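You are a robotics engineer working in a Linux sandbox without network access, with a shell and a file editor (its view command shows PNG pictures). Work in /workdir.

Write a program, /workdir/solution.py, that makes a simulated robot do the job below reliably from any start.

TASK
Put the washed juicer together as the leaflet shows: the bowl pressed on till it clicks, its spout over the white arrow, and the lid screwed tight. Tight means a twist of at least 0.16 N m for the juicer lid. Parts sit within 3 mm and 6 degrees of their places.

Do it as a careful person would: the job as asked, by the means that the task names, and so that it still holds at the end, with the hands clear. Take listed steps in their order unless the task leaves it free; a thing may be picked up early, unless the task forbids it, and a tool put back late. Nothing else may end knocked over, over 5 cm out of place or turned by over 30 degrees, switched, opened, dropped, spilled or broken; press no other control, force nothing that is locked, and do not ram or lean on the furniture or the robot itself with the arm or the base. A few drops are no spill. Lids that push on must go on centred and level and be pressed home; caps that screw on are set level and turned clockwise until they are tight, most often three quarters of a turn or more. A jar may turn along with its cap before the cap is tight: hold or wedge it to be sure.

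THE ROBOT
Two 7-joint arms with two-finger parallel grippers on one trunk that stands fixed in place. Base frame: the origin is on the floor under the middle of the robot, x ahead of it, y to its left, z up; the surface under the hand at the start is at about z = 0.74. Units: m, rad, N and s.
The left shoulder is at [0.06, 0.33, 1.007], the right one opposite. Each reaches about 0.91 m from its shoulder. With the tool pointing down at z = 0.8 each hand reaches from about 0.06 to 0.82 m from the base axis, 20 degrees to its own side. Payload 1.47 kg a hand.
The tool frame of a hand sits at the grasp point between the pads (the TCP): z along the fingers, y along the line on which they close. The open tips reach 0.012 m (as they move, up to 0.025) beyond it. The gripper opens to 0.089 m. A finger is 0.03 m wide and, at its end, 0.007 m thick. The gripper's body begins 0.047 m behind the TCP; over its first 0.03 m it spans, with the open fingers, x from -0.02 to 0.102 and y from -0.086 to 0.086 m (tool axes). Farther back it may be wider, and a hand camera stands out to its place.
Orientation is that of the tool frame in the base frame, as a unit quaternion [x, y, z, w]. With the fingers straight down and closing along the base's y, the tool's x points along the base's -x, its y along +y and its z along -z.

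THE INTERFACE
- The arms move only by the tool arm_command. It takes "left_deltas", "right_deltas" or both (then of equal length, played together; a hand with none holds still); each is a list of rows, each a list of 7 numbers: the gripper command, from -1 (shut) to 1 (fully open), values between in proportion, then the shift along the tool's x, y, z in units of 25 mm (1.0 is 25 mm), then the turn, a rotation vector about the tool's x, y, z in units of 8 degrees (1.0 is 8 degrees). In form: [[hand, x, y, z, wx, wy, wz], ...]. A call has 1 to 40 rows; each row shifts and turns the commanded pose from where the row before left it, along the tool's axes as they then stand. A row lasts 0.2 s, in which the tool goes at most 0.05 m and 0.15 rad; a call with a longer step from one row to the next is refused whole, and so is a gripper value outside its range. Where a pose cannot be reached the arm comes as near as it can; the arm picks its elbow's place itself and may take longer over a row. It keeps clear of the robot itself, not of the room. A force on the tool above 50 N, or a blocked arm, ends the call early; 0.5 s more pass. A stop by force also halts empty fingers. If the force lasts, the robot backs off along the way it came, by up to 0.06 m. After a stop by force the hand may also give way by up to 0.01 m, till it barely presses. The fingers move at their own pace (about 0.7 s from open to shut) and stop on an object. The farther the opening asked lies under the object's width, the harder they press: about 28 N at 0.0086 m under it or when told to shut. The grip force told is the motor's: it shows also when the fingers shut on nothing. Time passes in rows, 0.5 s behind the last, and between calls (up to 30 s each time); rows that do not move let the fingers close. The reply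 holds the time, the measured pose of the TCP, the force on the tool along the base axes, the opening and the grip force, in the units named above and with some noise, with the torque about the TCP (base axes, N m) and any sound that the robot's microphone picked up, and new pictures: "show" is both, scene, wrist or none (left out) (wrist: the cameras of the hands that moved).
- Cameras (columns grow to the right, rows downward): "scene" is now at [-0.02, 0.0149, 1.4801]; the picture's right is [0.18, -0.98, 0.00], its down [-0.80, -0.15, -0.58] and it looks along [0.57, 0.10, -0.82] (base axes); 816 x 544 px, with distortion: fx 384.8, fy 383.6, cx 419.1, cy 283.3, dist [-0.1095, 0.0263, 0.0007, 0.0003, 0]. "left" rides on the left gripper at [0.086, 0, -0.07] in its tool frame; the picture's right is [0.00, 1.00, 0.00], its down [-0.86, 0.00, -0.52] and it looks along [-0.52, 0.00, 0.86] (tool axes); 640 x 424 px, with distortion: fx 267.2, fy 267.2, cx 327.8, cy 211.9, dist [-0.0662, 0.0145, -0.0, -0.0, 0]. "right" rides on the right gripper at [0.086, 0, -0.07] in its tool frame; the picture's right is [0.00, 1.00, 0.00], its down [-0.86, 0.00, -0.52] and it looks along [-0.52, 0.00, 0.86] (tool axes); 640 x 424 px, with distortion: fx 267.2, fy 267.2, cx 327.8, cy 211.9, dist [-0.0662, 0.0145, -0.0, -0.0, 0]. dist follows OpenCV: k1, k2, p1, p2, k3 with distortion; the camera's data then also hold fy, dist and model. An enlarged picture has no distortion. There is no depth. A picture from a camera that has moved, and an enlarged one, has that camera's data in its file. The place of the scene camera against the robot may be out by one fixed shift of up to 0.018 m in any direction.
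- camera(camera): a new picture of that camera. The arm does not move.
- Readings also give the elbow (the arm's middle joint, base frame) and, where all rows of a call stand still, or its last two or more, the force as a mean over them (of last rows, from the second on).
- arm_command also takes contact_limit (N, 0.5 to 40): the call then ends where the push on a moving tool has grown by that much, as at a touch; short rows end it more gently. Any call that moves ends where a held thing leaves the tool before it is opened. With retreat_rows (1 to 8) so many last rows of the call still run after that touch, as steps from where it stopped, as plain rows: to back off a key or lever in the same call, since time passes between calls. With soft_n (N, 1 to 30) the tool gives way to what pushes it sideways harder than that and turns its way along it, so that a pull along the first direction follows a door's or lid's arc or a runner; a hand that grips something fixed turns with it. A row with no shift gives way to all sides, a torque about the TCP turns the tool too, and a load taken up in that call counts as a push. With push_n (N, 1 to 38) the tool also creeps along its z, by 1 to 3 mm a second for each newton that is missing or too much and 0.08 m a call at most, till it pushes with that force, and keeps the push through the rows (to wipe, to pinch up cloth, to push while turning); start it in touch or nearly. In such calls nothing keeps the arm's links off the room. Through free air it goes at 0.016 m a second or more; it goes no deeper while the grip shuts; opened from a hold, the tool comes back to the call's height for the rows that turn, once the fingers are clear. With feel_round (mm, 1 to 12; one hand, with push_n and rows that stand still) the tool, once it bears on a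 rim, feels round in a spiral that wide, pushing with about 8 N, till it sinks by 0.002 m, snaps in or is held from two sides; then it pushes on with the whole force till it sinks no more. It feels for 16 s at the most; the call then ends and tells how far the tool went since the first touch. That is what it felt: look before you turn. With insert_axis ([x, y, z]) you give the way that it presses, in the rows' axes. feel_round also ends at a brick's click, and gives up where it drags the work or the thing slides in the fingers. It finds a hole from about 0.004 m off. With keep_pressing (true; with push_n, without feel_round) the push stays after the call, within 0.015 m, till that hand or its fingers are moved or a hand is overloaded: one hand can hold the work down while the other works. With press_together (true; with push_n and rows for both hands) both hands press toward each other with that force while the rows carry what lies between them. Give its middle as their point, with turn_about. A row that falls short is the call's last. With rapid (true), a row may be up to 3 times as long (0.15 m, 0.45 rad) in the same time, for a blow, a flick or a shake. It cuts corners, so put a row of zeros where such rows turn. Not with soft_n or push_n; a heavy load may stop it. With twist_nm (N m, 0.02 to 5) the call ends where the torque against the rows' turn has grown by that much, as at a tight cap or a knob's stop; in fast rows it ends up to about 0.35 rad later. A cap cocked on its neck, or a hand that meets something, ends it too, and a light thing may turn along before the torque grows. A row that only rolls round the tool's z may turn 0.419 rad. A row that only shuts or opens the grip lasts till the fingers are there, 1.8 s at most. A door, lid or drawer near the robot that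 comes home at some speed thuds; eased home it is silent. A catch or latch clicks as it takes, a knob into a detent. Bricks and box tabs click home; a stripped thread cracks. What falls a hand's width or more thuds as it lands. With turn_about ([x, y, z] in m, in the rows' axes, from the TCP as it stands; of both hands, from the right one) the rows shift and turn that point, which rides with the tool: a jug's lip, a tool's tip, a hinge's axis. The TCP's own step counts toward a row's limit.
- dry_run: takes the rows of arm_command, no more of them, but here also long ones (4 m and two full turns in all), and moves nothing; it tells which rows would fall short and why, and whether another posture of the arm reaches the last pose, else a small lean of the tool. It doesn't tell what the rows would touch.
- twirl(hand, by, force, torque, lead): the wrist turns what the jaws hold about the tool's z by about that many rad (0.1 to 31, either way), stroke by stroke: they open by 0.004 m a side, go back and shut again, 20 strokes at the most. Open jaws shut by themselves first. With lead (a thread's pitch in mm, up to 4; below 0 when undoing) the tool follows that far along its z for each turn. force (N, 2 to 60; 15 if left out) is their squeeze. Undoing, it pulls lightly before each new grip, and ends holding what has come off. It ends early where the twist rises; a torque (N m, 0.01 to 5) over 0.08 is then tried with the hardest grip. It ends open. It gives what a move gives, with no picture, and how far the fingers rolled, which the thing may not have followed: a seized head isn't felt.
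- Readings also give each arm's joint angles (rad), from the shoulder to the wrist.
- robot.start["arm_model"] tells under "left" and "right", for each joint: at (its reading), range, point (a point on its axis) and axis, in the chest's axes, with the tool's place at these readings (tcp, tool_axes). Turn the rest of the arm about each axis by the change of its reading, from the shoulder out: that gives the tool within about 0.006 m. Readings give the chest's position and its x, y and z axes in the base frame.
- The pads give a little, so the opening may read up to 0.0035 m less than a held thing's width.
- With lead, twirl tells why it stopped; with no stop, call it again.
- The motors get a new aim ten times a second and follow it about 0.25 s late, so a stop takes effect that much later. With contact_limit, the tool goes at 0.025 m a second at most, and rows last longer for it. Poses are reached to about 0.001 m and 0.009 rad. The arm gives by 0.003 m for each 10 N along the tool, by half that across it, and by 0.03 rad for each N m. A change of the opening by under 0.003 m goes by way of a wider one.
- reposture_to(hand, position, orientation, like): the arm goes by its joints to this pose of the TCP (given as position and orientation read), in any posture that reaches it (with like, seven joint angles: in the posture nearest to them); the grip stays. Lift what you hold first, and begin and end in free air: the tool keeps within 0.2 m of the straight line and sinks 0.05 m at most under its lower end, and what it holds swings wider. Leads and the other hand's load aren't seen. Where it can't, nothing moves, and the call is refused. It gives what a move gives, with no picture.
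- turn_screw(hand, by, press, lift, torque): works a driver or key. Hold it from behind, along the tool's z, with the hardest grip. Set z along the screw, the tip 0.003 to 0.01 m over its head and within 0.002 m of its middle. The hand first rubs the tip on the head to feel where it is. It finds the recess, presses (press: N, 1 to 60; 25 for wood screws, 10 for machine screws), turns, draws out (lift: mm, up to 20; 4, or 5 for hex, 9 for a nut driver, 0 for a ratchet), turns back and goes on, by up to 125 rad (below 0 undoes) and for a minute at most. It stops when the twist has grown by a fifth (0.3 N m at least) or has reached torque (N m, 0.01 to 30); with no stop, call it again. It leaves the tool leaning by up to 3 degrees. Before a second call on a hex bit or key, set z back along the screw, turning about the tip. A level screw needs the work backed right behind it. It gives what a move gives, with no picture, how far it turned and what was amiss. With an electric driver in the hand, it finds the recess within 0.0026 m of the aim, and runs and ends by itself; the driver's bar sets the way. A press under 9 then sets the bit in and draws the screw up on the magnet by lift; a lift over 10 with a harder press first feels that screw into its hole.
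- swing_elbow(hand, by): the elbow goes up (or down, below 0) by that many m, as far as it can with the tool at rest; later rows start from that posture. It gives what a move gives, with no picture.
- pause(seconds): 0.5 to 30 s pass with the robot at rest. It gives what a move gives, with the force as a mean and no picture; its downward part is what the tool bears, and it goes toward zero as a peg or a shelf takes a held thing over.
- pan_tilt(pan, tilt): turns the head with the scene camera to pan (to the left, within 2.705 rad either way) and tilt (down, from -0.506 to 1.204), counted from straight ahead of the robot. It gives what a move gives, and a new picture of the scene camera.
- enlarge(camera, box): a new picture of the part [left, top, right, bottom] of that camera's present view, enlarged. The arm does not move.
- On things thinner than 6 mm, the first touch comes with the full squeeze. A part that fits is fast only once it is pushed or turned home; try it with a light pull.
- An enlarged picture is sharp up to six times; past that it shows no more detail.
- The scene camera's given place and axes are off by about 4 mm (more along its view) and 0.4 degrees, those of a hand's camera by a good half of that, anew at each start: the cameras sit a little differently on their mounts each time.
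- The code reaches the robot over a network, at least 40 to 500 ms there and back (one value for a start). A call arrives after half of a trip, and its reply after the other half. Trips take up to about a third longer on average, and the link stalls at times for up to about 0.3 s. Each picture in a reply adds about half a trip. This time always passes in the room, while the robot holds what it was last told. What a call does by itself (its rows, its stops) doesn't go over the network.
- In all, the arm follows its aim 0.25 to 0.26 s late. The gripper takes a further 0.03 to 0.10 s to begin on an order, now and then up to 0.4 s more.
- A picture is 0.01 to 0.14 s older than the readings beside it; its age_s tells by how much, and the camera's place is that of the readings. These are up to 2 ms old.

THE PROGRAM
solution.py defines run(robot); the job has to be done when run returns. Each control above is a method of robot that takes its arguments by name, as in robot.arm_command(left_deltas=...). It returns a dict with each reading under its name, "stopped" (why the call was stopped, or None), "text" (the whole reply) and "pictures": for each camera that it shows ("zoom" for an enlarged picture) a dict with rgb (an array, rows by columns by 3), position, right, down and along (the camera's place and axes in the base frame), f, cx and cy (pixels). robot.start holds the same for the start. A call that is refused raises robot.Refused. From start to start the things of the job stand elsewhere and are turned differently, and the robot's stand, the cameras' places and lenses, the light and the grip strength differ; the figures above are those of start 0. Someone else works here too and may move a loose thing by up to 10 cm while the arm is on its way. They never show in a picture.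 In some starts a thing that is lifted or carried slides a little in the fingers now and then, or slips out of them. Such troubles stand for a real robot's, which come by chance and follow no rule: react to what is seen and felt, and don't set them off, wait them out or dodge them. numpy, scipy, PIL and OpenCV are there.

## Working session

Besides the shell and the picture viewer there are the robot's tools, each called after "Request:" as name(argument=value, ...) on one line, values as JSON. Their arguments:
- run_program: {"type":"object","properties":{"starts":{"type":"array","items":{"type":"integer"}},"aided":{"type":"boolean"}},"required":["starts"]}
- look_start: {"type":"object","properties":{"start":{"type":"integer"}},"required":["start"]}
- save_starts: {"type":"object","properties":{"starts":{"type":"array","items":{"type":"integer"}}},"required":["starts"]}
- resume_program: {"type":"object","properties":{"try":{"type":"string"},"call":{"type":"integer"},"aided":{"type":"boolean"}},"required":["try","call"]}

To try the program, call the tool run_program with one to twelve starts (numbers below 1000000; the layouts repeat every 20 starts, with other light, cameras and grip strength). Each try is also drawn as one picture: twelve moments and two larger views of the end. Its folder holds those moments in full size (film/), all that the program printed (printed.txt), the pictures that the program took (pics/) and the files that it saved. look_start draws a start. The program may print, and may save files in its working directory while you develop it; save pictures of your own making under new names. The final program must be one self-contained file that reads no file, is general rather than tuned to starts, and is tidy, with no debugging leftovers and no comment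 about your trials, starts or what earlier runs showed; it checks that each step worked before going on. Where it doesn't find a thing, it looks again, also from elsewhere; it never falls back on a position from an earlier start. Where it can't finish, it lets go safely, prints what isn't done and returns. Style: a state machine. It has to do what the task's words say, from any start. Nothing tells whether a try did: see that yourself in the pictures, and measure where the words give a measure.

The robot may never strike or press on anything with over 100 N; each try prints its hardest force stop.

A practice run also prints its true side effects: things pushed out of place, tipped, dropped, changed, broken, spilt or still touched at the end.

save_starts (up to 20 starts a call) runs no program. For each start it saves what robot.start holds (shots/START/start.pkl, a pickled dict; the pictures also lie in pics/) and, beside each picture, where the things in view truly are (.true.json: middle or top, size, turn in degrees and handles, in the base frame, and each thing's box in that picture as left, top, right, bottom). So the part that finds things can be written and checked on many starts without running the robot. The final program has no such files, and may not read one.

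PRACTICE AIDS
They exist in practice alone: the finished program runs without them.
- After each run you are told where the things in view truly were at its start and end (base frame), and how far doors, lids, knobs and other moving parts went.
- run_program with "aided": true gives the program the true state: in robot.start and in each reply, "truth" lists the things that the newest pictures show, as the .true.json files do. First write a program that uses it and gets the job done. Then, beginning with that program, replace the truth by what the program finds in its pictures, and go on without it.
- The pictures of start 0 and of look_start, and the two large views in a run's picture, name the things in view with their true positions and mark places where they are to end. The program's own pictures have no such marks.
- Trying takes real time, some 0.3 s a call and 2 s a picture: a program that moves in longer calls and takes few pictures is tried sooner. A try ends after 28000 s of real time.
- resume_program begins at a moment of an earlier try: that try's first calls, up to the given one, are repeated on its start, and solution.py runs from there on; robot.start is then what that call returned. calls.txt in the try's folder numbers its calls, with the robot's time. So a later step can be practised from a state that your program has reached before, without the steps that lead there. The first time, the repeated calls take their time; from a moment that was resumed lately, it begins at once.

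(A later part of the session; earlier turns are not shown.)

```bash
cd /workdir && cat src/f_states.py
```

```text
# ---------------------------------------------------------------- the state machine

class Assembly:
    """Each state is a method that returns the next state; any Trouble leads to recover."""

    HEAD_TILT = 0.9
    WORKSPACE = np.array([(x, y, TABLE + z) for x in (0.33, 0.9) for y in (-0.4, 0.45) for z in (0, 0.06)])
    MAX_ROUNDS = 10
    TIGHT = 0.28

    def __init__(self, robot):
        self.robot = robot
        self.sounds = []
        self.arms = [Arm(robot, side, self.sounds) for side in ('left', 'right')]
        self.todo = juicer_parts()
        self.base = Part('motor', MOTOR, RED, 0.55, 0.25)
        self.nozzles, self.faults = [], []
        self.head_shift = np.zeros(3)
        self.table = self.plan = self.scene = None
        self.surveys = []
        self.arrow_known = False
        self.rounds = self.misses = self.lid_turn = 0

    def run(self):
        state = self.survey
        while state:
            try:
                state = state()
            except (Trouble, self.robot.Refused, cv2.error, np.linalg.LinAlgError) as trouble:
                print(f'{state.__name__}: {trouble}')
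                self.rounds += 1
                state = self.report if self.rounds > self.MAX_ROUNDS + 4 else self.recover

    # ------------------------------------------------------------ what is known

    @property
    def part(self):
        return self.todo[0]

    @property
    def axis(self):
        return self.base.X[:3, 3]

    @property
    def bowl_caught(self):
        """The bowl's catch snaps as it takes, and pops as it lets go."""
        return self.sounds[-1:] == ['snap']

    def stack(self):
        return [(self.base.shape, self.base.X)] + [(NOZZLE, self.base.X @ X) for X in self.nozzles]

    def things(self, without=None):
        parts = [(p.shape, p.X) for p in self.todo if p is not without and p.X is not None]
        return parts if without is self.base else self.stack() + parts

    def loose(self):
        """The parts whose turn is still to come."""
        return [(p.shape, p.X) for p in self.todo[1:] if p.X is not None]

    def planner(self):
        return Planner(self.table, self.part, self.loose(), self.stack())

    def height_over_seat(self):
        return (self.arm.T @ inverse(self.plan.grasp))[2, 3] - TABLE - self.part.seat

    def use(self, arm):
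        for other in self.arms:
            if other is not arm:
                other.park()
        self.arm = arm

    # ------------------------------------------------------------ looking

    def turn_head(self, pan):
        self.scene = View(self.robot.pan_tilt(pan=pan, tilt=self.HEAD_TILT)['pictures']['scene'])
        self.scene.T = moved(self.scene.T, self.head_shift)
        return self.scene

    def enlarged(self, points):
        uv = np.clip(self.scene.project(points), 0, self.scene.size)
        box = [int(edge) for edge in (*uv.min(0), *uv.max(0))]
        view = View(self.robot.enlarge(camera='scene', box=box)['pictures']['zoom'])
        view.T = moved(view.T, self.head_shift)
        return view

    def possible(self, part, spots, within):
        """Whether the part may be at these spots: on the table, near enough to where it was, and not ruled out."""
        def distance(spot):
            return np.linalg.norm(spots[..., :2] - spot[:2], axis=-1)

        near, far = (self.table.edge, self.table.leaflet) if self.table else self.WORKSPACE[[0, -1], 0]
        area = (spots[..., 0] > near) & (spots[..., 0] < far)
        if part.X is not None:
            area &= distance(part.X[:3, 3]) < within
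        return area & (sum(distance(spot) < 0.04 for spot in part.missed_at) < 2)

    def credible(self, part, match, within):
        """Whether a find at a new place is the part. One on the stack must have appeared since the first survey."""
        middle = place(match.X, part.shape.middle)
        if match.colour < part.tint or not self.possible(part, middle, within):
            return False
        if part is self.base or np.linalg.norm((middle - self.axis)[:2]) > MOTOR.radius + 0.012:
            return True
        first, last = (judged(self.surveys[i], part.shape, match.X, self.things(part), 2.5) for i in (0, -1))
        return middle[2] > TABLE + BOWL_SEAT and last.score > first.score + 0.1

    def locate(self, view, part, doubt, fallen=False, within=math.inf):
        """Finds the part in the view, first where it was, then standing elsewhere, then, if asked, fallen over."""
        others, shape = self.things(part), part.shape
        matches = [] if part.X is None else [follow_up(view, shape, part.X, others, doubt)]
        if not part.shown(best_of(matches), 0.8):
            spots = blobs(view, shape, part.colour, others, self.possible(part, PLAN, within))
            matches += [m for m in find_standing(view, shape, spots, others) if self.credible(part, m, within)]
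            if fallen and not part.shown(best_of(matches), 0.9):
                tumbled = find_fallen(view, shape, spots[:4], others)
                if len(self.surveys) > 1 and self.possible(part, self.axis, within):
                    tumbled += find_on_top(view, shape, self.stack(), part.seat)
                matches += [m for m in tumbled if part.shown(m, 0.75) and self.credible(part, m, within)]
        for match in sorted(filter(part.shown, matches), key=lambda match: -match.score):
            X = match.X if part.X is None else swung_onto(part.X, match.X)
            stayed = part.X is not None and displacement(shape, part.X, X) < 5 * MM
            angle, seen = 0.0, 1.0
            if shape is BOWL:
                angle, seen = spout_turn(view, X, self.loose(), 30 * DEG if stayed else math.inf)
            if seen > 0.3 or stayed:
                part.X = X @ pose(R=rz(angle * (seen > 0.3)))
                return True
        return False

    def watch(self, doubt):
        """Looks at the part from the hand till it is seen at rest. Returns how far it is from where it was."""
        part, first, unseen = self.part, self.part.X, 0
        for _ in range(6):
            before = part.X
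            if not self.locate(self.arm.look(), part, doubt, fallen=tilt(first) > 10 * DEG, within=0.15):
                unseen += 1
                if unseen == 2:
                    break
            elif displacement(part.shape, before, part.X) < 1.5 * doubt:
                return displacement(part.shape, first, part.X)
        if unseen == 2:
            part.missed_at += (place(part.X, part.shape.middle),)
        raise Trouble(f'the {part.name} is not where it was')

    def look_in_hand(self):
        """Measures anew how the part sits in the fingers."""
        part, arm = self.part, self.arm
        view = arm.look()
        X, by_wall = arm.T @ inverse(self.plan.grasp), self.plan.grip.radius > 0
        match = follow_in_hand(view, part.shape, X, arm.T, by_wall)
        if not part.shown(match, 0.85) or displacement(part.shape, X, match.X) > 4 * MM:
            wide = follow_in_hand(view, part.shape, X, arm.T, by_wall, 3)
            match = best_of(follow_in_hand(view, part.shape, Y, arm.T, by_wall) for Y in (match.X, wide.X))
        if not part.shown(match, 0.55):
            raise Trouble(f'the {part.name} has shifted in the fingers')
        X = match.X
        if part.shape is BOWL and self.plan.seating:
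            angle, seen = spout_turn(view, X, self.loose(), 12 * DEG)
            X = X @ pose(R=rz(angle * (seen > 0.25)))
        self.plan.grasp = inverse(X) @ arm.T
        return view, X

    # ------------------------------------------------------------ states: finding things

    def survey(self):
        for arm in (self.arm, *self.arms):
            arm.park()
        if not self.todo or self.rounds > self.MAX_ROUNDS:
            return self.report
        self.turn_head(0.0)
        view, before = self.enlarged(self.WORKSPACE), self.base.X
        self.surveys = (self.surveys[:1] if self.part.tried else []) + [view]
        if not self.locate(view, self.base, 5 * MM):
            if not any(self.locate(self.turn_head(pan), self.base, 5 * MM) for pan in (0.4, -0.4)):
                raise Trouble('the motor is not to be seen')
        if before is not None and apart(before, self.base.X) < 8 * MM:
            self.base.X = before
        elif self.base.shape is MOTOR:
            self.arrow_known = False
        for part in sorted(self.todo, key=lambda p: -p.shape.radius):
            self.locate(view, part, 5 * MM, fallen=part is self.part and self.rounds >= 1)
        if not self.arrow_known:
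            return self.read_arrow
        if any(arm.correction is None for arm in self.arms):
            return self.calibrate_hands
        self.table = Table(view, self.base.X, self.things(), self.table)
        return self.search if self.part.X is None else self.choose

    def read_arrow(self):
        view = self.enlarged(place(self.base.X, 1.2 * MOTOR.cage - 0.01 * UP))
        match = fit(view, MOTOR, self.base.X, freedoms((2 * MM, 2 * MM, 15 * MM), axes=view.T[:3, :3]), rounds=4)
        angle, seen = arrow_turn(view, match.X)
        if self.base.shown(match):
            self.head_shift = self.head_shift + (TABLE - match.X[2, 3]) * UP
            self.base.X = pose([*match.X[:2, 3], TABLE], match.X[:3, :3])
            if seen > 0.3:
                self.base.X, self.arrow_known = self.base.X @ pose(R=rz(angle)), True
        return self.calibrate_hands

    def calibrate_hands(self):
        """Each hand camera looks at the motor from three sides, which shows how it sits on its mount."""
        for arm in self.arms:
            if arm.correction is not None and self.arrow_known:
                continue
            self.use(arm)
            views = []
            for roll, back in ((-2.2, 0.0), (0.0, 0.05), (2.2, 0.0)):
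                arm.follow(arm.route(arm.T, viewpoint(arm, self.axis + BOWL_SEAT * UP, 0.105 + back, roll, back), 0.95))
                views.append(arm.look())
            correction, X, seen = calibrate(views, self.base.X)
            if seen < 0.8 * self.base.edges:
                raise Trouble('the motor has moved')
            if arm is self.arms[0] and arm.correction is None:
                self.head_shift = self.head_shift + X[:3, 3] - self.axis
            arm.correction, self.base.X = correction, X
            angle, seen = max((arrow_turn(view, X) for view in views), key=lambda found: found[1])
            if seen > 0.3 and not self.arrow_known:
                self.base.X, self.arrow_known = X @ pose(R=rz(angle)), True
        if not self.arrow_known:
            raise Trouble('the arrow is not to be seen')
        return self.survey

    def search(self):
        """Looks for the part round the juicer with the hands, then to both sides with the head."""
        for arm in self.arms:
            self.use(arm)
            side = np.sign(arm.shoulder[1])
            for ahead, aside, roll in ((0.06, 0.15, 2.0), (0.06, 0.15, -2.0), (-0.12, 0.15, 0.0), (0.0, 0.3, 0.0)):
                T = viewpoint(arm, self.axis + [ahead, side * aside, 0], 0.27, side * roll)
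                path = self.planner().free_path(arm, arm.T, T, arm.width)
                if path:
                    arm.follow(path)
                    if self.locate(arm.look(), self.part, 5 * MM, fallen=True):
                        return self.choose
        self.arm.park()
        for pan in (0.0, -0.35, 0.35):
            self.turn_head(pan)
            if self.locate(self.enlarged(self.WORKSPACE @ rz(pan).T), self.part, 5 * MM, fallen=True):
                return self.choose
        self.part.missed_at = ()
        self.rounds += self.MAX_ROUNDS // 2
        raise Trouble(f'the {self.part.name} is not to be seen')

    # ------------------------------------------------------------ states: fetching a part

    def choose(self):
        planner, seat = self.planner(), moved(self.base.X, self.part.seat * UP)
        for plans in (planner.to_seat(self.arms, seat), planner.to_table(self.arms)):
            for plan in cheapest(plans, 15):
                if planner.workable(plan):
                    self.plan, self.misses = plan, 0
                    self.part.tried += (self.part.X @ plan.grasp,)
                    self.use(plan.arm)
                    return self.approach
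        self.part.missed_at += (place(self.part.X, self.part.shape.middle),)
        self.part.X = None
        self.rounds += 1
        raise Trouble(f'no way to take hold of the {self.part.name}')

    def approach(self):
        arm, plan = self.arm, self.plan
        path = self.planner().free_path(arm, arm.T, hover(arm, self.part.X @ plan.grasp), plan.grip.opening)
        if not path:
            raise Trouble('the way to the part is not free')
        arm.set_opening(plan.grip.opening)
        arm.follow(path)
        return self.plan_anew() if self.watch(8 * MM) > 12 * MM else self.close_in

    def close_in(self):
        arm, part, grasp = self.arm, self.part, self.plan.grasp
        for _ in range(4):
            if arm.feel(arm.within_reach(backed(part.X @ grasp, 0.04)), 5):
                raise Trouble('the hand touched something')
            shift = self.watch(3 * MM)
            if shift < 12 * MM:
                arm.follow([arm.within_reach(backed(part.X @ grasp, 0.035))])
                touched = arm.feel(part.X @ grasp, 4)
                shift = self.watch(3 * MM)
                off = place(inverse(part.X @ grasp), arm.T[:3, 3])
                if shift < 4 * MM and np.linalg.norm(off) < 6 * MM:
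                    return self.take_hold
                arm.follow([arm.within_reach(backed(arm.T, 0.04))], 0.015)
                if touched and shift < 4 * MM:
                    raise Trouble('the fingers touched something')
            if shift > 12 * MM:
                return self.plan_anew()
        raise Trouble(f'the {part.name} does not stay in place')

    def plan_anew(self):
        self.arm.follow([self.arm.within_reach(backed(self.arm.T, 0, max(0.0, TABLE + 0.16 - self.arm.T[2, 3])))])
        self.rounds += 0.25
        return self.survey if self.rounds > self.MAX_ROUNDS else self.choose

    def take_hold(self):
        arm, part, plan = self.arm, self.part, self.plan
        arm.move_fingers(0)
        if not 0.5 * plan.grip.width < arm.width < plan.grip.width + 9 * MM or arm.width < plan.grip.width - 9 * MM:
            raise Trouble(f'the fingers did not close on the {part.name}')
        match = follow_up(arm.look(), part.shape, part.X, self.things(part), 2 * MM)
        part.X = match.X if part.shown(match, 0.7) else part.X
        plan.grasp, arm.holding = inverse(part.X) @ arm.T, plan.grip.width
        if arm.feel(backed(arm.T, 0, 8 * MM), 8):
            if plan.seating and abs(self.height_over_seat()) < part.slack + 4 * MM:
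                return self.fasten
            raise Trouble(f'the {part.name} is stuck')
        return self.carry

    def carry(self):
        arm, plan, planner = self.arm, self.plan, self.planner()
        above = planner.above_goal(plan)
        beside = arm.within_reach(moved(above, -0.07 * above[:3, 0] * [1, 1, 0]))
        inward = planner.inward_path(arm, plan.grasp, plan.grip.width) if plan.seating else []
        for lead, end in [(inward, beside), ([], beside)] * plan.seating + [([], above)]:
            path = planner.carry_path(arm, lead[-1] if lead else arm.T, end, plan.grasp, plan.grip.width)
            if path and (end is above or arm.can_follow(lead + path + [above])):
                arm.follow(lead + path, 0.03)
                return self.align if plan.seating else self.set_down
        raise Trouble(f'the way for the {self.part.name} is not free')

    def set_down(self):
        arm, plan = self.arm, self.plan
        self.look_in_hand()
        for height in (0.02, -6 * MM):
            if arm.feel(arm.within_reach(backed(plan.goal @ plan.grasp, 0, height)), 3):
                break
        return self.let_go

    def let_go(self):
        self.arm.move_fingers(self.plan.grip.opening)
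        self.arm.follow([self.arm.within_reach(backed(self.arm.T, 0.05))], 0.015)
        self.part.X = None
        self.rounds += 1
        return self.survey

    # ------------------------------------------------------------ states: putting a part in

    def align(self):
        """Measures the part and the stack in one picture, so that the errors of camera and arm cancel."""
        arm, plan, base = self.arm, self.plan, self.base
        view, X = self.look_in_hand()
        match = follow_up(view, base.shape, base.X, [(self.part.shape, X)], 2.5 * MM)
        if base.shown(match, 0.5):
            base.X = pose([*match.X[:2, 3], TABLE], base.X[:3, :3])
        elif not self.misses:
            raise Trouble('the juicer is not where it was')
        plan.goal = pose([*self.axis[:2], TABLE + self.part.seat], plan.goal[:3, :3])
        heights = [base.shape.height - self.part.seat + 0.012] + [0.012] * (self.part.shape is BOWL)
        for height in heights:
            T = backed(plan.goal @ plan.grasp, 0, height)
            if height == heights[0]:
                arm.follow(arm.route(arm.T, T, T[2, 3]), 0.02)
            elif arm.feel(T, 4):
                break
            self.look_in_hand()
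            arm.follow([arm.within_reach(backed(plan.goal @ plan.grasp, 0, height - 2 * MM))], 0.02)
        return self.insert

    def insert(self):
        """Lowers the part till it touches. Where that is too early, it aims anew, and in the end feels round."""
        arm, plan = self.arm, self.plan
        for last in (False, False, True):
            arm.feel(backed(plan.goal @ plan.grasp, 0, -4 * MM), 4)
            height = self.height_over_seat()
            if height < self.part.slack:
                return self.fasten
            if not last:
                arm.follow([backed(arm.T, 0, 6 * MM)], 4 * MM)
            elif self.misses:
                arm.press(8, 3, feel_round=4)
            if plan.grip.radius:
                self.look_in_hand()
            if not last:
                arm.follow([backed(plan.goal @ plan.grasp, 0, height + 4 * MM)], 4 * MM)
        return self.fasten if self.height_over_seat() < self.part.slack else self.try_again

    def try_again(self):
        self.misses += 1
        if self.arm.feel(self.arm.within_reach(backed(self.arm.T, 0, self.planner().above_goal(self.plan)[2, 3]
                                                      - self.arm.T[2, 3])), 10):
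            raise Trouble(f'the {self.part.name} is stuck')
        if self.misses > 2:
            raise Trouble(f'the {self.part.name} does not go in')
        return self.carry

    def fasten(self):
        return {BOWL: self.press_bowl, AUGER: self.key_auger, LID: self.screw_lid}.get(self.part.shape, self.release)

    def press_bowl(self):
        for force in (12, 20, 30):
            if not self.bowl_caught:
                self.arm.press(force, 6)
        return self.release if self.bowl_caught else self.try_again

    def key_auger(self):
        """Turns the auger under a light push till it drops onto the shaft and meets it, then back into its play."""
        arm = self.arm
        sign = max((-1, 1), key=lambda sign: arm.room_to_turn(sign, self.axis, arm.ROLL))
        for feel_round in (False, True):
            if feel_round:
                arm.press(8, 3, feel_round=3)
                sign = -sign
            room = min(arm.room_to_turn(sign, self.axis, arm.ROLL), 70 * DEG)
            if arm.twist(sign * room, 3 * DEG, self.axis, push_n=5, soft_n=1, twist_nm=0.12):
                arm.twist(-sign * 19 * DEG, 4 * DEG, self.axis, still=4, push_n=5, soft_n=1)
            if self.height_over_seat() < 5 * MM:
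                return self.release
        return self.try_again

    def screw_lid(self):
        """Turns the lid slowly under a light push. The hand gives way, since a side load levers the bowl off."""
        arm = self.arm
        while self.lid_turn < 4 * math.pi:
            if self.lid_turn > math.pi and not self.bowl_caught:
                return self.refit_bowl
            if arm.room_to_turn(-1, self.axis, arm.ROLL - 0.4) < 15 * DEG:
                self.grip_lid_anew(1)
            room, before = arm.room_to_turn(-1, self.axis, arm.ROLL - 0.4), heading(arm.T)
            met = arm.twist(-room, 3.5 * DEG, self.axis, push_n=5, soft_n=1, twist_nm=0.14)
            self.lid_turn += max((before - heading(arm.T) + 0.2) % (2 * math.pi) - 0.2, 30 * DEG)
            if met:
                return self.tighten_lid
        return self.unscrew_lid

    def tighten_lid(self):
        arm = self.arm
        for _ in range(12):
            if not self.bowl_caught:
                break
            if arm.room_to_turn(-1, self.axis, arm.ROLL) < 4 * DEG:
                self.grip_lid_anew(1)
            arm.twist(-2 * DEG, DEG, self.axis, still=3)
            if arm.torque[2] + np.cross(arm.T[:3, 3] - self.axis, arm.force)[2] > self.TIGHT:
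                return self.release if self.height_over_seat() < 3.5 * MM else self.unscrew_lid
        return self.screw_lid

    def unscrew_lid(self):
        arm = self.arm
        while self.lid_turn > -0.5:
            if arm.room_to_turn(1, self.axis, arm.ROLL - 0.4) < 15 * DEG:
                self.grip_lid_anew(-1)
            room = min(arm.room_to_turn(1, self.axis, arm.ROLL - 0.4), self.lid_turn + 0.6)
            arm.twist(room, 3.5 * DEG, self.axis, push_n=2, soft_n=1)
            self.lid_turn -= max(room, 15 * DEG)
        self.lid_turn = 0.0
        return self.try_again

    def grip_lid_anew(self, sign):
        """Opens, turns the hand that way and shuts it again, in stages, since a knock can free the bowl's catch."""
        arm, width = self.arm, self.arm.width
        pads = place(arm.T, PAD * UP)
        angle = sign * min(arm.room_to_turn(sign, pads, arm.ROLL), math.pi)
        path = [turned(arm.T, share * angle * UP, pads) for share in np.linspace(0, 1, 23)]
        arm.move_fingers(width + 0.018)
        arm.follow(path)
        arm.follow(path[-1:])
        for opening in (width + 4.2 * MM, width + 0.7 * MM, 0):
            arm.move_fingers(opening, soft_n=1)
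        arm.holding = self.plan.grip.width

    def refit_bowl(self):
        """Lifts the loosened bowl a little by the lid, turns its spout back over the arrow and presses it on."""
        arm, low = self.arm, self.arm.T[2, 3]
        for _ in range(5):
            if arm.T[2, 3] < low + 3 * MM:
                arm.follow([backed(arm.T, 0, 4 * MM)])
        for _ in range(2):
            view = self.enlarged(place(self.base.X, 2 * MOTOR.cage - 0.04 * UP))
            angle, seen = max((spout_turn(view, moved(self.base.X, (BOWL_SEAT + lift * MM) * UP)) for lift in range(7)),
                              key=lambda found: found[1])
            if seen > 0.3 and abs(angle) > 1.5 * DEG:
                back = -angle % (2 * math.pi)
                arm.twist(back if back < arm.room_to_turn(1, self.axis, arm.ROLL) else back - 2 * math.pi,
                          3.5 * DEG, self.axis, soft_n=1)
        arm.feel(backed(arm.T, 0, low - 4 * MM - arm.T[2, 3]), 6)
        if not self.bowl_caught:
            arm.press(12, 6, soft_n=1)
        if not self.bowl_caught:
            raise Trouble('the bowl has come off its catch')
        self.lid_turn = min(self.lid_turn, 2 * math.pi)
        return self.screw_lid

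    def release(self):
        arm = self.arm
        arm.move_fingers(self.plan.grip.width + 0.016)
        arm.follow([backed(arm.T, 0, 0.03), arm.within_reach(backed(arm.T, 0, 0.06))], 0.015)
        return self.check

    def check(self):
        part, base, view = self.part, self.base, self.arm.look()
        match = fit(view, part.shape, self.plan.goal, tumbling(self.plan.goal, 2 * MM, 2 * MM, 1.5 * DEG),
                    [(base.shape, base.X)])
        if not part.shown(match, 0.45) or displacement(part.shape, self.plan.goal, match.X) > 5 * MM:
            raise Trouble(f'the {part.name} does not sit in its place')
        if part.shape is BOWL:
            angle, seen = spout_turn(view, self.plan.goal, self.loose(), 12 * DEG)
            if seen > 0.3 and abs(angle) > 6 * DEG:
                self.faults.append('the spout is not over the arrow')
            self.nozzles = [moved(X, part.seat * UP) for X in NOZZLE_POSES]
        base.shape, base.edges = base.shape.carrying(part.shape, part.seat), min(base.edges, part.edges)
        self.todo.pop(0)
        self.rounds = 0
        return self.survey

    # ------------------------------------------------------------ states: when something went wrong

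    def recover(self):
        arm = self.arm
        if arm.holding and not self.plan.seating:
            return self.lower
        if arm.holding and apart(arm.T @ inverse(self.plan.grasp), self.plan.goal) > self.part.slack + 4 * MM:
            return self.put_back
        if self.plan and self.todo and not arm.parked:
            self.part.X = None
            arm.move_fingers(self.plan.grip.opening)
            arm.feel(arm.within_reach(backed(arm.T, 0.035, 0.015)), 15)
        return self.survey

    def put_back(self):
        arm, planner, held = self.arm, self.planner(), self.plan
        held.seating = False
        for plan in cheapest(planner.set_downs(arm, held.grip, held.grasp, planner.spots()), 4):
            path = planner.carry_path(arm, arm.T, planner.above_goal(plan), plan.grasp, plan.grip.width)
            if path and arm.can_follow(path):
                if arm.feel(arm.within_reach(backed(arm.T, 0, 0.01)), 10):
                    break
                self.plan = plan
                return self.carry
        return self.lower

    def lower(self):
        """Lowers what is held straight down until it rests on something."""
        self.arm.feel(backed(self.arm.T, 0, TABLE + 0.03 - self.arm.T[2, 3]), 3)
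        return self.let_go

    def report(self):
        faults = self.faults + [f'the {part.name} is not in its place' for part in self.todo]
        if self.nozzles and not self.bowl_caught:
            faults.append('the bowl has come off its catch')
        print('Not done: ' + '; '.join(faults) + '.' if faults else 'The juicer is put together.')


def viewpoint(arm, point, distance, roll, back=0.0):
    """A pose of the hand that far from the point and aimed at it, leaning no more than its reach asks."""
    toward = azimuth(point - arm.shoulder)
    for lean in np.arange(0, 55, 5) * DEG:
        R = turn(lean * level(toward - math.pi / 2)) @ rz(toward + math.pi + roll) @ DOWN
        T = pose(point - distance * R[:, 2] - back * R[:, 0], R)
        if arm.spare(T) > 0.02:
            break
    return arm.within_reach(T)


def run(robot):
    Assembly(robot).run()
```

```bash
cd /workdir && cat src/a_geometry.py src/shapes.py src/d_arms.py src/e_planning.py
```

```text
"""Puts the juicer together: bowl, sieve, auger, lid and pusher go onto the motor in the leaflet's order.

Every part is a body of revolution whose outline is fitted to the pictures. A planner picks the hand, the grasp and
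the way; the state machine Assembly fetches each part, lines it up by sight, seats it by touch and checks the result.
Poses are 4 x 4 matrices in the base frame: T is a tool's, X a part's, with its origin in the middle of its foot.
"""
import math
import re
from dataclasses import dataclass

import cv2
import numpy as np
from scipy.spatial import ConvexHull
from scipy.spatial.transform import Rotation

TABLE = 0.74
UP = np.array([0.0, 0.0, 1.0])
DOWN = np.diag([-1.0, 1.0, -1.0])
MM, DEG = 0.001, math.pi / 180
PAD = 15 * MM                   # from the TCP along the fingers to the middle of the shut pads


# ---------------------------------------------------------------- geometry

def wrap(angle):
    return (angle + math.pi) % (2 * math.pi) - math.pi


def unit(v):
    return v / (np.linalg.norm(v, axis=-1, keepdims=True) + 1e-12)


def turn(vector):
    return cv2.Rodrigues(np.asarray(vector, float))[0]


def turn_vector(R):
    return Rotation.from_matrix(R).as_rotvec()


def rz(angle):
    return turn(angle * UP)


def level(angle):
    """The horizontal unit vector of this azimuth."""
    return np.array([math.cos(angle), math.sin(angle), 0.0])


def azimuth(v):
    return math.atan2(v[1], v[0])


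def pose(position=(0, 0, 0), R=np.eye(3)):
    T = np.eye(4)
    T[:3, :3], T[:3, 3] = R, position
    return T


def moved(T, shift):
    return pose(T[:3, 3] + shift, T[:3, :3])


def turned(T, vector, about):
    R = turn(vector)
    return pose(about + R @ (T[:3, 3] - about), R @ T[:3, :3])


def inverse(T):
    return pose(-T[:3, :3].T @ T[:3, 3], T[:3, :3].T)


def place(T, points):
    """The points as the pose T carries them, or as each of an array of poses does."""
    return np.asarray(points) @ np.swapaxes(T[..., :3, :3], -1, -2) + (T[:3, 3] if T.ndim == 2 else T[..., None, :3, 3])


def heading(T):
    """How far the y axis is turned about the vertical."""
    return np.arctan2(-T[..., 0, 1], T[..., 1, 1])


def tilt(X):
    return math.acos(np.clip(X[2, 2], -1, 1))


def righting(X):
    """The shortest turn that stands the z axis of X upright."""
    return unit(np.cross(X[:3, 2], UP)) * tilt(X)


def apart(A, B):
    return float(np.linalg.norm(A[:3, 3] - B[:3, 3]))


def swung_onto(A, B):
    """The pose on the axis of B that is least turned from A."""
    square = np.cross(A[:3, 2], B[:3, 2])
    angle = math.atan2(np.linalg.norm(square), A[:3, 2] @ B[:3, 2])
    return pose(B[:3, 3], turn(unit(square) * angle) @ A[:3, :3]) if angle < 3 else B


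def displacement(shape, A, B):
    """How far the foot or the top of a body lies apart between two poses."""
    ends = np.outer([0, shape.height], UP)
    return float(np.linalg.norm(place(A, ends) - place(B, ends), axis=1).max())


MOTOR = Shape(([(0, 0), (61.5, 0), (62.7, 5), (61.4, 30), (58, 62), (55.4, 78), (52.3, 85), (24, 85), (23.6, 91),
                (22, 93), (6, 93), (5.7, 124), (0, 125)], '-rrrrrrkkkgg-'))
BOWL = Shape(([(48, 0), (52.5, 5.5), (53, 64), (50, 64), (49.5, 13), (24, 13)], '-cc-c-'),
             ([(9, 13), (13, 13), (13, 18.5), (9, 18.5)], '-kk-'))
SIEVE = Shape(([(14, 0), (30.3, 0), (32.4, 7.3), (44.6, 45.7), (45.2, 50), (49, 50), (49, 63), (45.5, 63), (41, 45.7),
                (28.9, 7.4), (28.2, 3.2), (13.8, 3)], 'oogooooogooo'))
AUGER = Shape(([(0, 0), (19.5, 0), (22.7, 5), (28, 30), (26.5, 34), (19, 43), (8, 47), (8, 64), (6, 66), (0, 66)],
               'kkkkkkkkk-'))
LID = Shape(([(55, 0), (57.8, 0), (57.7, 23.4), (54.2, 27.5), (26, 30.5), (22.4, 34.5), (22.5, 85), (20.5, 85),
              (20, 22), (55, 18)], 'rrrrrrrrrr'))
PUSHER = Shape(([(0, 0), (16, 0), (17.8, 2), (18, 50), (24, 50), (24, 63), (21, 66), (0, 66)], 'wwwwwww-'))
BOWL_SEAT = 0.085# ---------------------------------------------------------------- the arms

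ROW_SHIFT, ROW_TURN = 25 * MM, 8 * DEG


class Trouble(Exception):
    """A step did not work as it should."""


class Arm:
    """One arm with its hand and camera: what it can reach, and the moves that the states ask of it."""

    REACH, ROLL = 0.6487, 2.7
    HOME = [-0.78, -0.2, 0.0, 2.0, 0.0, 1.36, 0.0]

    def __init__(self, robot, side, sounds):
        sign = 1 if side == 'left' else -1
        self.robot, self.side, self.sounds = robot, side, sounds
        self.shoulder = np.array([0.06, sign * 0.33, 1.007])
        self.rest = pose((0.36, sign * 0.62, 1.06), rz(math.pi + sign * 0.77) @ DOWN)
        self.command, self.holding, self.parked, self.correction = 1.0, None, False, None
        self.note(robot.start)
        self.mount = inverse(self.T) @ camera_pose(robot.start['pictures'][side])

    def note(self, reply):
        self.T = pose(reply[f'{self.side}_position'], Rotation.from_quat(reply[f'{self.side}_orientation']).as_matrix())
        self.aim, self.width = self.T, reply[f'{self.side}_grip_width']
        self.force, self.torque = (np.array(reply[f'{self.side}_{name}']) for name in ('force', 'wrist_torque'))
        for line in reply['text'].splitlines():
            if line.startswith('heard'):
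                self.sounds += re.findall('snap|pop', line)

    # The next four methods take one pose or an array of poses.

    def wrist(self, T):
        z = T[..., :3, 2]
        flange = T[..., :3, 3] - 0.247 * z
        inward = self.shoulder - flange
        return flange + 0.076 * unit(inward - (inward * z).sum(-1, keepdims=True) * z)

    def spare(self, T):
        """How much reach is left."""
        return self.REACH - np.linalg.norm(self.wrist(T) - self.shoulder, axis=-1)

    def bearing(self, T):
        out = T[..., :3, 3] - 0.247 * T[..., :3, 2] - self.shoulder
        return np.arctan2(out[..., 1], out[..., 0])

    def roll(self, T):
        """How far the last joint is turned from its middle."""
        return wrap(heading(T) - self.bearing(T) - math.pi)

    def within_reach(self, T):
        for _ in range(20):
            if self.spare(T) > 5.5 * MM:
                break
            T = moved(T, (self.spare(T) - 6 * MM) * level(self.bearing(T)))
        return T

    def route(self, A, B, height):
        """Poses from A up to that height, across and down to B, turning the way round that the last joint allows."""
        height = max(height, min(A[2, 3], B[2, 3]))
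        corners = [A, *(moved(T, max(0, height - T[2, 3]) * UP) for T in (A, B)), B]
        path = []
        for U, V in zip(corners, corners[1:]):
            shift, swing = V[:3, 3] - U[:3, 3], self.roll(V) + self.bearing(V) - self.roll(U) - self.bearing(U)
            first, last = (rz(-heading(T)) @ T[:3, :3] for T in (U, V))
            lean = turn_vector(last @ first.T)
            steps = math.ceil(max(np.linalg.norm(shift) / 0.03, (abs(swing) + np.linalg.norm(lean)) / 0.14) - 1e-6)
            path += [self.within_reach(pose(U[:3, 3] + t * shift, rz(heading(U) + t * swing) @ turn(t * lean) @ first))
                     for t in np.linspace(0, 1, steps + 1)[1:]]
        return path or [B]

    def rows_along(self, path, stride, swing):
        rows = []
        for A, B in zip([self.aim, *path], path):
            step = inverse(A) @ B
            shift, spin = step[:3, 3], turn_vector(step[:3, :3])
            count = max(1, math.ceil(max(np.linalg.norm(shift) / stride, np.linalg.norm(spin) / swing)))
            shift, spin = shift / count, spin / count
            rows += [[*turn(-spin * i) @ shift / ROW_SHIFT, *spin / ROW_TURN] for i in range(count)]
        return rows

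    def deltas(self, rows):
        return {f'{self.side}_deltas': [[self.command, *map(float, row)] for row in rows]}

    def can_follow(self, path):
        every = math.ceil(len(path) / 39)
        rows = self.rows_along(path[::-every][::-1], math.inf, math.inf)
        try:
            return 'fall short' not in self.robot.dry_run(**self.deltas(rows))['text']
        except self.robot.Refused:
            return False

    def play(self, rows, **options):
        """Plays the rows. Returns whether the touch or twist asked for in the options ended them."""
        self.parked = False
        for first in range(0, len(rows), 40):
            reply = self.robot.arm_command(**self.deltas(rows[first:first + 40]), **options)
            self.note(reply)
            stopped = reply['stopped'] or ''
            if self.holding and ('left the tool' in stopped or self.width < 0.4 * self.holding):
                self.holding = None
                raise Trouble('the part slipped out of the fingers')
            if stopped and 'asked' not in stopped and 'feel_round' not in options:
                raise Trouble(stopped)
            if stopped:
                return True
        return False

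    def travel(self, path, stride, swing, **options):
        """Plays the path. Rows count from the commanded pose, round which the measured one scatters."""
        stopped = self.play(self.rows_along(path, stride, swing), **options)
        if not stopped and apart(self.T, path[-1]) < 2.5 * MM:
            self.aim = moved(self.T, 0.7 * (path[-1] - self.T)[:3, 3])
        return stopped

    def follow(self, path, stride=0.045):
        self.travel(path, stride, 0.145)
        if apart(self.T, path[-1]) > 0.02 or self.T[:3, 0] @ path[-1][:3, 0] < math.cos(8 * DEG):
            raise Trouble('the arm fell short')

    def feel(self, T, force):
        """Goes slowly to the pose; returns whether something touched was in the way."""
        return self.travel([T], 4 * MM, 0.04, contact_limit=force)

    def twist(self, angle, step, about, still=0, **options):
        """Turns about the vertical through that point. A soft tool finds a centre close by on its own."""
        axis, count = self.T[2, :3], max(1, math.ceil(abs(angle) / step))
        centre = place(inverse(self.T), [*about[:2], self.T[2, 3]])
        if 'soft_n' not in options or np.linalg.norm(centre) > 3 * MM:
            options['turn_about'] = centre.tolist()
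        if 'push_n' in options:
            options['insert_axis'] = (-axis).tolist()
        return self.play([[0, 0, 0, *axis * angle / count / ROW_TURN]] * count + [[0] * 6] * still, **options)

    def press(self, force, rows, **options):
        self.play([[0] * 6] * rows, push_n=force, insert_axis=(-self.T[2, :3]).tolist(), **options)

    def room_to_turn(self, sign, about, roll):
        """How far it can turn that way about the vertical through the point, the last joint staying within roll."""
        for angle in np.arange(0, 2 * math.pi, 2 * DEG):
            T = turned(self.T, sign * (angle + 2 * DEG) * UP, about)
            if self.spare(T) < 3 * MM or sign * self.roll(T) > roll:
                return angle
        return 0.0

    def set_opening(self, width):
        """The fingers go to this opening during the next rows."""
        self.command = float(np.clip(width / 0.0445 - 1, -1, 1))

    def move_fingers(self, width, **options):
        self.holding = None
        self.set_opening(width)
        self.play([[0] * 6] * (3 if options else 1), **options)

    def park(self):
        if self.parked:
            return
        if self.T[2, 3] < 1.0 or self.T[0, 3] > 0.45 or tilt(self.T) < 175 * DEG:
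            self.travel(self.route(self.T, self.rest, self.rest[2, 3]), 0.045, 0.145)
        self.note(self.robot.reposture_to(hand=self.side, position=self.rest[:3, 3].tolist(), like=self.HOME,
                                          orientation=Rotation.from_matrix(self.rest[:3, :3]).as_quat().tolist()))
        self.parked = True

    def look(self):
        picture = self.robot.camera(camera=self.side)['pictures'][self.side]
        self.T = camera_pose(picture) @ inverse(self.mount)
        correction = np.eye(4) if self.correction is None else self.correction
        return View(picture, correction, gripper_covers(self.T, self.width))

    def spheres(self, T, width):
        """Centres and radii of spheres that hold the hand and the forearm, for an array of poses."""
        half, tip = width / 2, tip_reach(width)
        hand = [(0.086, 0, -0.07, 0.028), (0.06, 0, -0.105, 0.018), (0, 0, -0.15, 0.045), (0, 0, -0.19, 0.05),
                (0, 0, -0.24, 0.055)]
        for s in (-1, 1):
            hand += [(0, s * y, z, r) for y, z, r in (
                (0.025, -0.075, 0.03), (0.015, -0.11, 0.04), (0.05 + half / 2, -0.07, 0.016),
                (half + 0.026, -0.045, 0.018), (half + 0.014, -0.02, 0.017))]
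            hand += [(x, s * (half + out), z, r) for x in (-0.01, 0.01)
                     for out, z, r in ((0.004, tip - 0.005, 0.005), (0.007, tip - 0.022, 0.008))]
        hand, wrist = np.array(hand), self.wrist(T)[..., None, :]
        forearm = wrist + np.arange(0, 0.4, 0.12)[:, None] * (self.shoulder + 0.1 * UP - wrist)
        return np.concatenate([place(T, hand[:, :3]), forearm], -2), np.r_[hand[:, 3], [0.06] * forearm.shape[-2]]


# ---------------------------------------------------------------- the parts, and plans to move them

@dataclass(frozen=True)
class Grip:
    """A way to hold a part: across its axis, or by its wall at that radius. The tips reach down to lowest."""
    lowest: float
    width: float
    opening: float
    leans: tuple
    radius: float = 0.0

    def poses(self):
        """Each lean of the tool against the part's axis, with the tool's pose in the part's frame."""
        for lean in sorted({sign * degrees * DEG for degrees in self.leans for sign in (-1, 1)}):
            R = turn([0, lean, 0]) @ DOWN
            height = self.lowest + 9 * MM * max(math.cos(lean), 0) + 15 * MM * abs(math.sin(lean))
            for y in sorted({-self.radius, self.radius}):
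                yield lean, pose(np.array([0, y, height]) - PAD * R[:, 2], R)


@dataclass(eq=False)
class Part:
    name: str
    shape: Shape
    colour: str
    edges: float                # the share of its outline that a clear picture shows
    tint: float                 # the least share of its surface that shows its colour
    seat: float = 0.0           # its foot's height over the table once it is in place
    slack: float = 0.0          # how much higher it may stand before it is pressed or turned home
    steepest: float = 0.0       # the largest lean of the tool with which it can be put in
    rocks: float = 0.0          # the tilt from which it safely rocks back upright
    grips: tuple = ()           # the first one serves to put it in
    X: np.ndarray = None
    tried: tuple = ()           # the tool's poses in the grasps tried so far
    missed_at: tuple = ()       # places where it seemed to be, but a hand did not get it

    def shown(self, match, share=0.6):
        return match.edges > share * self.edges and match.colour > 0.15


def juicer_parts():
    """The loose parts in the leaflet's order."""
    steep = (45, 60, 75, 90)
    return [
        Part('bowl', BOWL, CLEAR, 0.35, 0.25, BOWL_SEAT, 8 * MM, 20 * DEG, 30 * DEG,
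             (Grip(0.043, 0.005, 0.034, (0, 10, 20), 0.051), Grip(0.049, 0.005, 0.034, (30, *steep), 0.051))),
        Part('sieve', SIEVE, ORANGE, 0.55, 0.45, 0.099, 3 * MM, 15 * DEG, 20 * DEG,
             (Grip(0.053, 0.007, 0.03, (0, 8, 15), 0.046), Grip(0.05, 0.007, 0.03, (25, 35, 45, 55, 70), 0.046),
              Grip(0.0, 0.068, 0.089, (105, 120, 135, 150)))),
        Part('auger', AUGER, BLACK, 0.4, 0.55, 0.1045, 24 * MM, 30 * DEG, 15 * DEG,
             (Grip(0.049, 0.016, 0.045, (0, 10, 20, 30, *steep)), Grip(0.016, 0.054, 0.08, (60, 75, 90, 105)))),
        Part('lid', LID, RED, 0.55, 0.45, 0.14, 8.5 * MM, 20 * DEG, 30 * DEG,
             (Grip(0.046, 0.045, 0.072, (0, 7, 14, 20, 30, *steep)),)),
        Part('pusher', PUSHER, WHITE, 0.5, 0.45, 0.1745, 8 * MM, 30 * DEG, 8 * DEG,
             (Grip(0.051, 0.048, 0.074, (0, 10, 20, 30, *steep)), Grip(0.015, 0.036, 0.07, (90, 105, 120, 135, 150))))]


@dataclass
class Plan:
    cost: float
    arm: Arm
    grip: Grip
    grasp: np.ndarray           # the tool's pose in the part's frame
    goal: np.ndarray            # the part's pose at the end
    seating: bool


SPINS = np.array([pose(R=rz(angle)) for angle in np.arange(0, 360, 15) * DEG])
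NOZZLE = Shape(([(0, 0), (12, 0), (12, 42), (0, 42)], 'kkk-'))
NOZZLE_POSES = [pose((0.052, 0, 0.019), turn([0, 90 * DEG, 0])), pose((0, 0.036, 0.026), turn([-90 * DEG, 0, 0]))]


class Table:
    """What a view from the head shows of the table: the leaflet that stands on it, clutter, and free places."""

    def __init__(self, view, motor, things, earlier):
        def cleaned(cells):
            return cv2.morphologyEx(np.uint8(cells), cv2.MORPH_OPEN, np.ones((3, 3), np.uint8)) > 0

        def distance_from(cells):
            return cv2.distanceTransform(np.uint8(~cells), cv2.DIST_L2, 5) * PLAN_CELL

        x, light = PLAN[..., 0], overhead(view, view.light)
        green, shown = overhead(view, view.table) > 0.5, overhead(view, view.open) > 0.5
        bare = cleaned(green & (light > -0.7))
        hidden = distance_from(shown & (overhead(view, uncovered(view, things)) < 0.5)) < 0.01
        aside = abs(PLAN[0, :, 1] - motor[1, 3])
        foot = float(np.percentile((x * bare).max(0)[aside < 0.12], 60)) - 6 * MM
        self.leaflet = max(foot, earlier.leaflet if earlier else motor[0, 3] + 2 * MOTOR.radius)
        if earlier:
            self.edge, self.front = earlier.edge, earlier.front
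        else:
            self.front = min(X[0, 3] for _, X in things)
            brightening = np.median((np.roll(light, -2, 0) - light)[:, aside < 0.25], axis=1)
            self.edge = float(x[np.argmax(brightening * (x[:, 0] < self.front)), 0])
        self.clutter = distance_from(cleaned((distance_from(~shown) > 0.01) & ~hidden & ~green & (x > self.front)))
        self.free = distance_from(~(bare | hidden) | (x > self.leaflet)) * (x > self.front)

    def gap(self, centres, radii, things):
        """The least distance of the spheres from the things and from the leaflet, which leans back."""
        x, z = centres[..., 0], centres[..., 2] - TABLE
        gap = np.maximum(0.93 * (self.leaflet + 0.4 * z - x), z - 0.27)
        return np.minimum((gap - radii).min(-1), gap_to(centres, radii, things))

    def clutter_gap(self, centres, radii):
        cells = np.round((centres - PLAN[0, 0])[..., :2] / PLAN_CELL).astype(int)
        cells = np.clip(cells, 0, np.array(PLAN.shape[:2]) - 1)
        above = np.maximum(centres[..., 2] - TABLE - 0.045, 0)
        return (np.hypot(self.clutter[cells[..., 0], cells[..., 1]], above) - radii).min(-1)

    def places(self, radius, near, things):
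        """Well spread places for a thing of that radius that are clear of the others, the nearest first."""
        chosen, free = [], PLAN[self.free > radius + 0.012]
        free = free[gap_to(free[:, None] + np.outer([0.01, 0.04], UP), radius, things) > 0.02]
        for spot in free[np.argsort(np.linalg.norm(free - near, axis=1))]:
            if len(chosen) < 14 and all(np.linalg.norm(spot - other) > 0.05 for other in chosen):
                chosen.append(spot)
        return chosen


def gap_to(centres, radii, things):
    gaps = [(shape.distance(place(inverse(X), centres)) - radii).min(-1) for shape, X in things]
    return np.min(gaps + [np.ones(centres.shape[:-2])], 0)


def backed(T, back, up=0.0):
    """The poses drawn back along the tool and raised."""
    T = T.copy()
    T[..., :3, 3] += up * UP - back * T[..., :3, 2]
    return T


class Planner:
    """Chooses the hand and the grasp for one part, and where to take it."""

    def __init__(self, table, part, things, stack):
        self.table, self.part, self.things, self.stack = table, part, things, stack
        self.motor = stack[0][1][:3, 3]
        self.top = max(place(X, shape.cage)[:, 2].max() for shape, X in things + stack)

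    def strain(self, arm, T, width, rise, keep_off, close_by):
        """What speaks against each of the poses T: infinite where the hand can't go there and rise from there."""
        centres, radii = arm.spheres(T, width)
        spare, roll = np.minimum(arm.spare(T), arm.spare(backed(T, 0, rise))), abs(arm.roll(T))
        gap, lean = self.table.gap(centres, radii, keep_off), np.arccos(np.clip(-T[..., 2, 2], -1, 1))
        inward = (T[..., :2, 2] * unit(arm.shoulder[:2] - T[..., :2, 3])).sum(-1).clip(0)
        lowest, clutter = (centres[..., 2] - radii).min(-1), self.table.clutter_gap(centres, radii)
        possible = ((spare > 6 * MM) & (roll < arm.ROLL) & (lean < 1.4) & (abs(T[..., 2, 1]) < 0.35)
                    & (gap > 3 * MM) & (gap_to(centres, radii, close_by) > MM) & (lowest > TABLE + 1.5 * MM))
        cost = (30 * (0.04 - spare).clip(0) + 60 * (0.03 - gap).clip(0) + 40 * (0.015 - clutter).clip(0)
                + 0.1 * roll + (roll - 2.2).clip(0) + 0.7 * lean + lean ** 4 + 3 * inward ** 2)
        return np.where(possible, cost, np.inf)

    def picks(self, arms):
        """For each hand and grip: the grasps all round the part, and their costs."""
        part, own = self.part, [(self.part.shape, self.part.X)]
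        spins = pose(R=rz(azimuth(part.X[2, :3]))) @ SPINS
        aloft = place(part.X, part.shape.cage)[:, 2].min() > TABLE + 0.04
        keep_off, close_by = (self.things, own + self.stack) if aloft else (self.things + self.stack, own)
        for arm in arms:
            for grip in part.grips:
                for lean, G in grip.poses():
                    T = part.X @ spins @ G
                    cost = np.maximum(self.strain(arm, T, grip.opening, 0.03, keep_off, close_by),
                                      self.strain(arm, backed(T, 0.035), grip.opening, 0, keep_off, close_by))
                    for other in part.tried:
                        cost += 3 * ((T[:, :3, 2] @ other[:3, 2] > 0.9) & (T[:, :3, 0] @ other[:3, 0] > 0.9)
                                     & (np.linalg.norm(T[:, :3, 3] - other[:3, 3], axis=1) < 0.03))
                    if np.isfinite(cost).any():
                        yield arm, grip, lean, G, spins, cost

    def to_seat(self, arms, seat):
        rise = self.stack[0][0].height - self.part.seat + 0.015
        for arm, grip, lean, G, spins, pick in self.picks(arms):
            if grip is self.part.grips[0] and abs(lean) < self.part.steepest + DEG:
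                put = self.strain(arm, seat @ spins @ G, grip.width + 0.014, rise, self.things, [])
                i, j = [np.argmin(pick + put)] * 2 if self.part.shape is BOWL else (np.argmin(pick), np.argmin(put))
                across = max(0, np.sign(arm.shoulder[1]) * (self.motor[1] - self.part.X[1, 3]))
                cost = pick[i] + put[j] + 4 * across + 10 * abs(lean) * (self.part.shape is LID)
                yield Plan(cost, arm, grip, spins[i] @ G, seat @ spins[j] @ inverse(spins[i]), True)

    def to_table(self, arms):
        spots = self.spots()
        for arm, grip, _, G, spins, pick in self.picks(arms):
            for plan in self.set_downs(arm, grip, spins[np.argmin(pick)] @ G, spots):
                plan.cost += pick.min()
                yield plan

    def spots(self):
        radius = self.part.shape.radius + 0.035 * (self.part.shape is BOWL)
        return self.table.places(radius, self.part.X[:3, 3], self.things + self.stack)

    def set_downs(self, arm, grip, grasp, spots):
        """Ways to leave the held part on the table: upright if that can be, else ready to be stood up next."""
        shape, square = self.part.shape, pose(R=rz(-heading(grasp)))
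        sign = 1 if (square @ grasp)[0, 2] > 0 else -1
        tilts = [(0, 0), (self.part.rocks, 1.5)]
        tilts += [(t, 10 + 3 * t) for t in shape.rest_tilts()[1:] if t < tilt(self.part.X) + 10 * DEG]
        handy = np.array([self.motor[0] - 0.2, (self.motor[1] + arm.shoulder[1]) / 2])
        for angle, cost in tilts if spots else ():
            at = np.array([pose(spot * [1, 1, 0]) for spot in spots])[:, None]
            goals = (at @ SPINS @ shape.resting(np.zeros(3), sign * angle) @ square).reshape(-1, 4, 4)
            xy = goals[:, :2, 3]
            points_away = (goals[:, :2, 2] * unit(xy - arm.shoulder[:2])).sum(1) * (angle > self.part.rocks)
            costs = (self.strain(arm, goals @ grasp, grip.opening, 0.04, self.things + self.stack, []) + 2 * points_away
                     + 4 * np.linalg.norm(xy - handy, axis=1) + 2 * np.linalg.norm(xy - self.part.X[:2, 3], axis=1))
            yield Plan(cost + costs.min(), arm, grip, grasp, goals[np.argmin(costs)], False)

    def free_path(self, arm, A, B, width):
        """A way for the empty hand that keeps off everything, or None."""
        things = self.things + self.stack + [(self.part.shape, self.part.X)] * (self.part.X is not None)
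        ends = self.table.gap(*arm.spheres(np.array([A, B]), width), things).min()
        for height in (TABLE + 0.15, self.top + 0.06, self.top + 0.1):
            path = arm.route(A, B, height)
            if self.table.gap(*arm.spheres(np.array(path), width), things).min() > min(0.02, ends - 3 * MM):
                return path
        return None

    def laden_gap(self, arm, path, grasp, width):
        """How far the hand and the part that it holds keep from everything along the path."""
        poses, things = np.array(path), self.things + self.stack
        hand, load = arm.spheres(poses, width), (place(poses @ inverse(grasp), self.part.shape.cage), 0)
        return min(np.minimum(self.table.gap(*body, things), self.table.clutter_gap(*body) + 0.005).min()
                   for body in (hand, load))

    def carry_path(self, arm, A, B, grasp, width):
        """The lowest way for the hand with the part, or None. Under an overhang it first draws aside."""
        load = place(inverse(grasp), self.part.shape.cage)
        hang = max((T[2, 3] - place(T, load)[:, 2].min()) for T in (A, B))
        path = arm.route(A, B, TABLE + 0.05 + hang)
        if self.part.shape is not BOWL and self.laden_gap(arm, path, grasp, width) > 0.02:
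            return path
        away = unit((place(A, load).mean(0) - self.motor) * [1, 1, 0])
        enough = min(5 * MM, self.laden_gap(arm, [A, B], grasp, width) - 3 * MM)
        for first in (A, moved(A, 0.01 * UP + 0.045 * away)):
            for clear in (0.015, 0.04):
                path = [first] + arm.route(first, B, self.top + clear + hang)
                if self.laden_gap(arm, path, grasp, width) > enough:
                    return path
        return None

    def inward_path(self, arm, grasp, width):
        """A low way round to the juicer's side, if there is one, so that nothing that rolls is raised near the edge."""
        middle, start = place(arm.T @ inverse(grasp), self.part.shape.middle), backed(arm.T, 0, 0.012)
        if self.part.shape is BOWL or middle[2] > TABLE + 0.07:
            return []
        out, enough = (middle - self.motor) * [1, 1, 0], min(0.02, self.laden_gap(arm, [start], grasp, width) - 2 * MM)
        ends = [r * level(side * a * DEG) for r in (0.14, 0.17, 0.2) for side in (-1, 1) for a in (90, 105, 120, 135)]
        for end in sorted(ends, key=lambda end: np.linalg.norm(end - out) - 3 * end[0]):
            swing = wrap(azimuth(end) - azimuth(out))
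            if end[0] < out[0] + 0.04 or abs(swing) > 110 * DEG:
                continue
            arc = [moved(start, np.linalg.norm(end) * level(azimuth(out) + t * swing) - out)
                   for t in np.linspace(0, 1, 9)]
            lead = arm.route(arm.T, arc[0], start[2, 3])
            rise = [backed(arc[-1], 0, up) for up in np.arange(0, self.top - TABLE + 0.02, 0.03)]
            if (arm.spare(np.array(rise)).min() > 0.01 and abs(arm.roll(arc[-1])) < arm.ROLL
                    and self.laden_gap(arm, lead, grasp, width) > enough
                    and self.laden_gap(arm, arc + rise, grasp, width) > 0.015):
                return lead + arc[2::2]
        return []

    def workable(self, plan):
        """Whether the ways to the part and on to its goal are free, and the arm can follow them."""
        arm, pick, put = plan.arm, self.part.X @ plan.grasp, plan.goal @ plan.grasp
        there = self.free_path(arm, arm.T, hover(arm, pick), plan.grip.opening)
        onward = self.carry_path(arm, pick, self.above_goal(plan), plan.grasp, plan.grip.width)
        return bool(there and onward) and arm.can_follow(there + [backed(pick, 0.04), pick] + onward + [put])

    def above_goal(self, plan):
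        rise = self.stack[0][0].height - self.part.seat + 0.015 if plan.seating else 0.03
        return backed(plan.goal @ plan.grasp, 0, rise)


def hover(arm, pick):
    return arm.within_reach(backed(pick, 0.04, 0.06))


def cheapest(plans, count):
    return sorted((plan for plan in plans if math.isfinite(plan.cost)), key=lambda plan: plan.cost)[:count]
```

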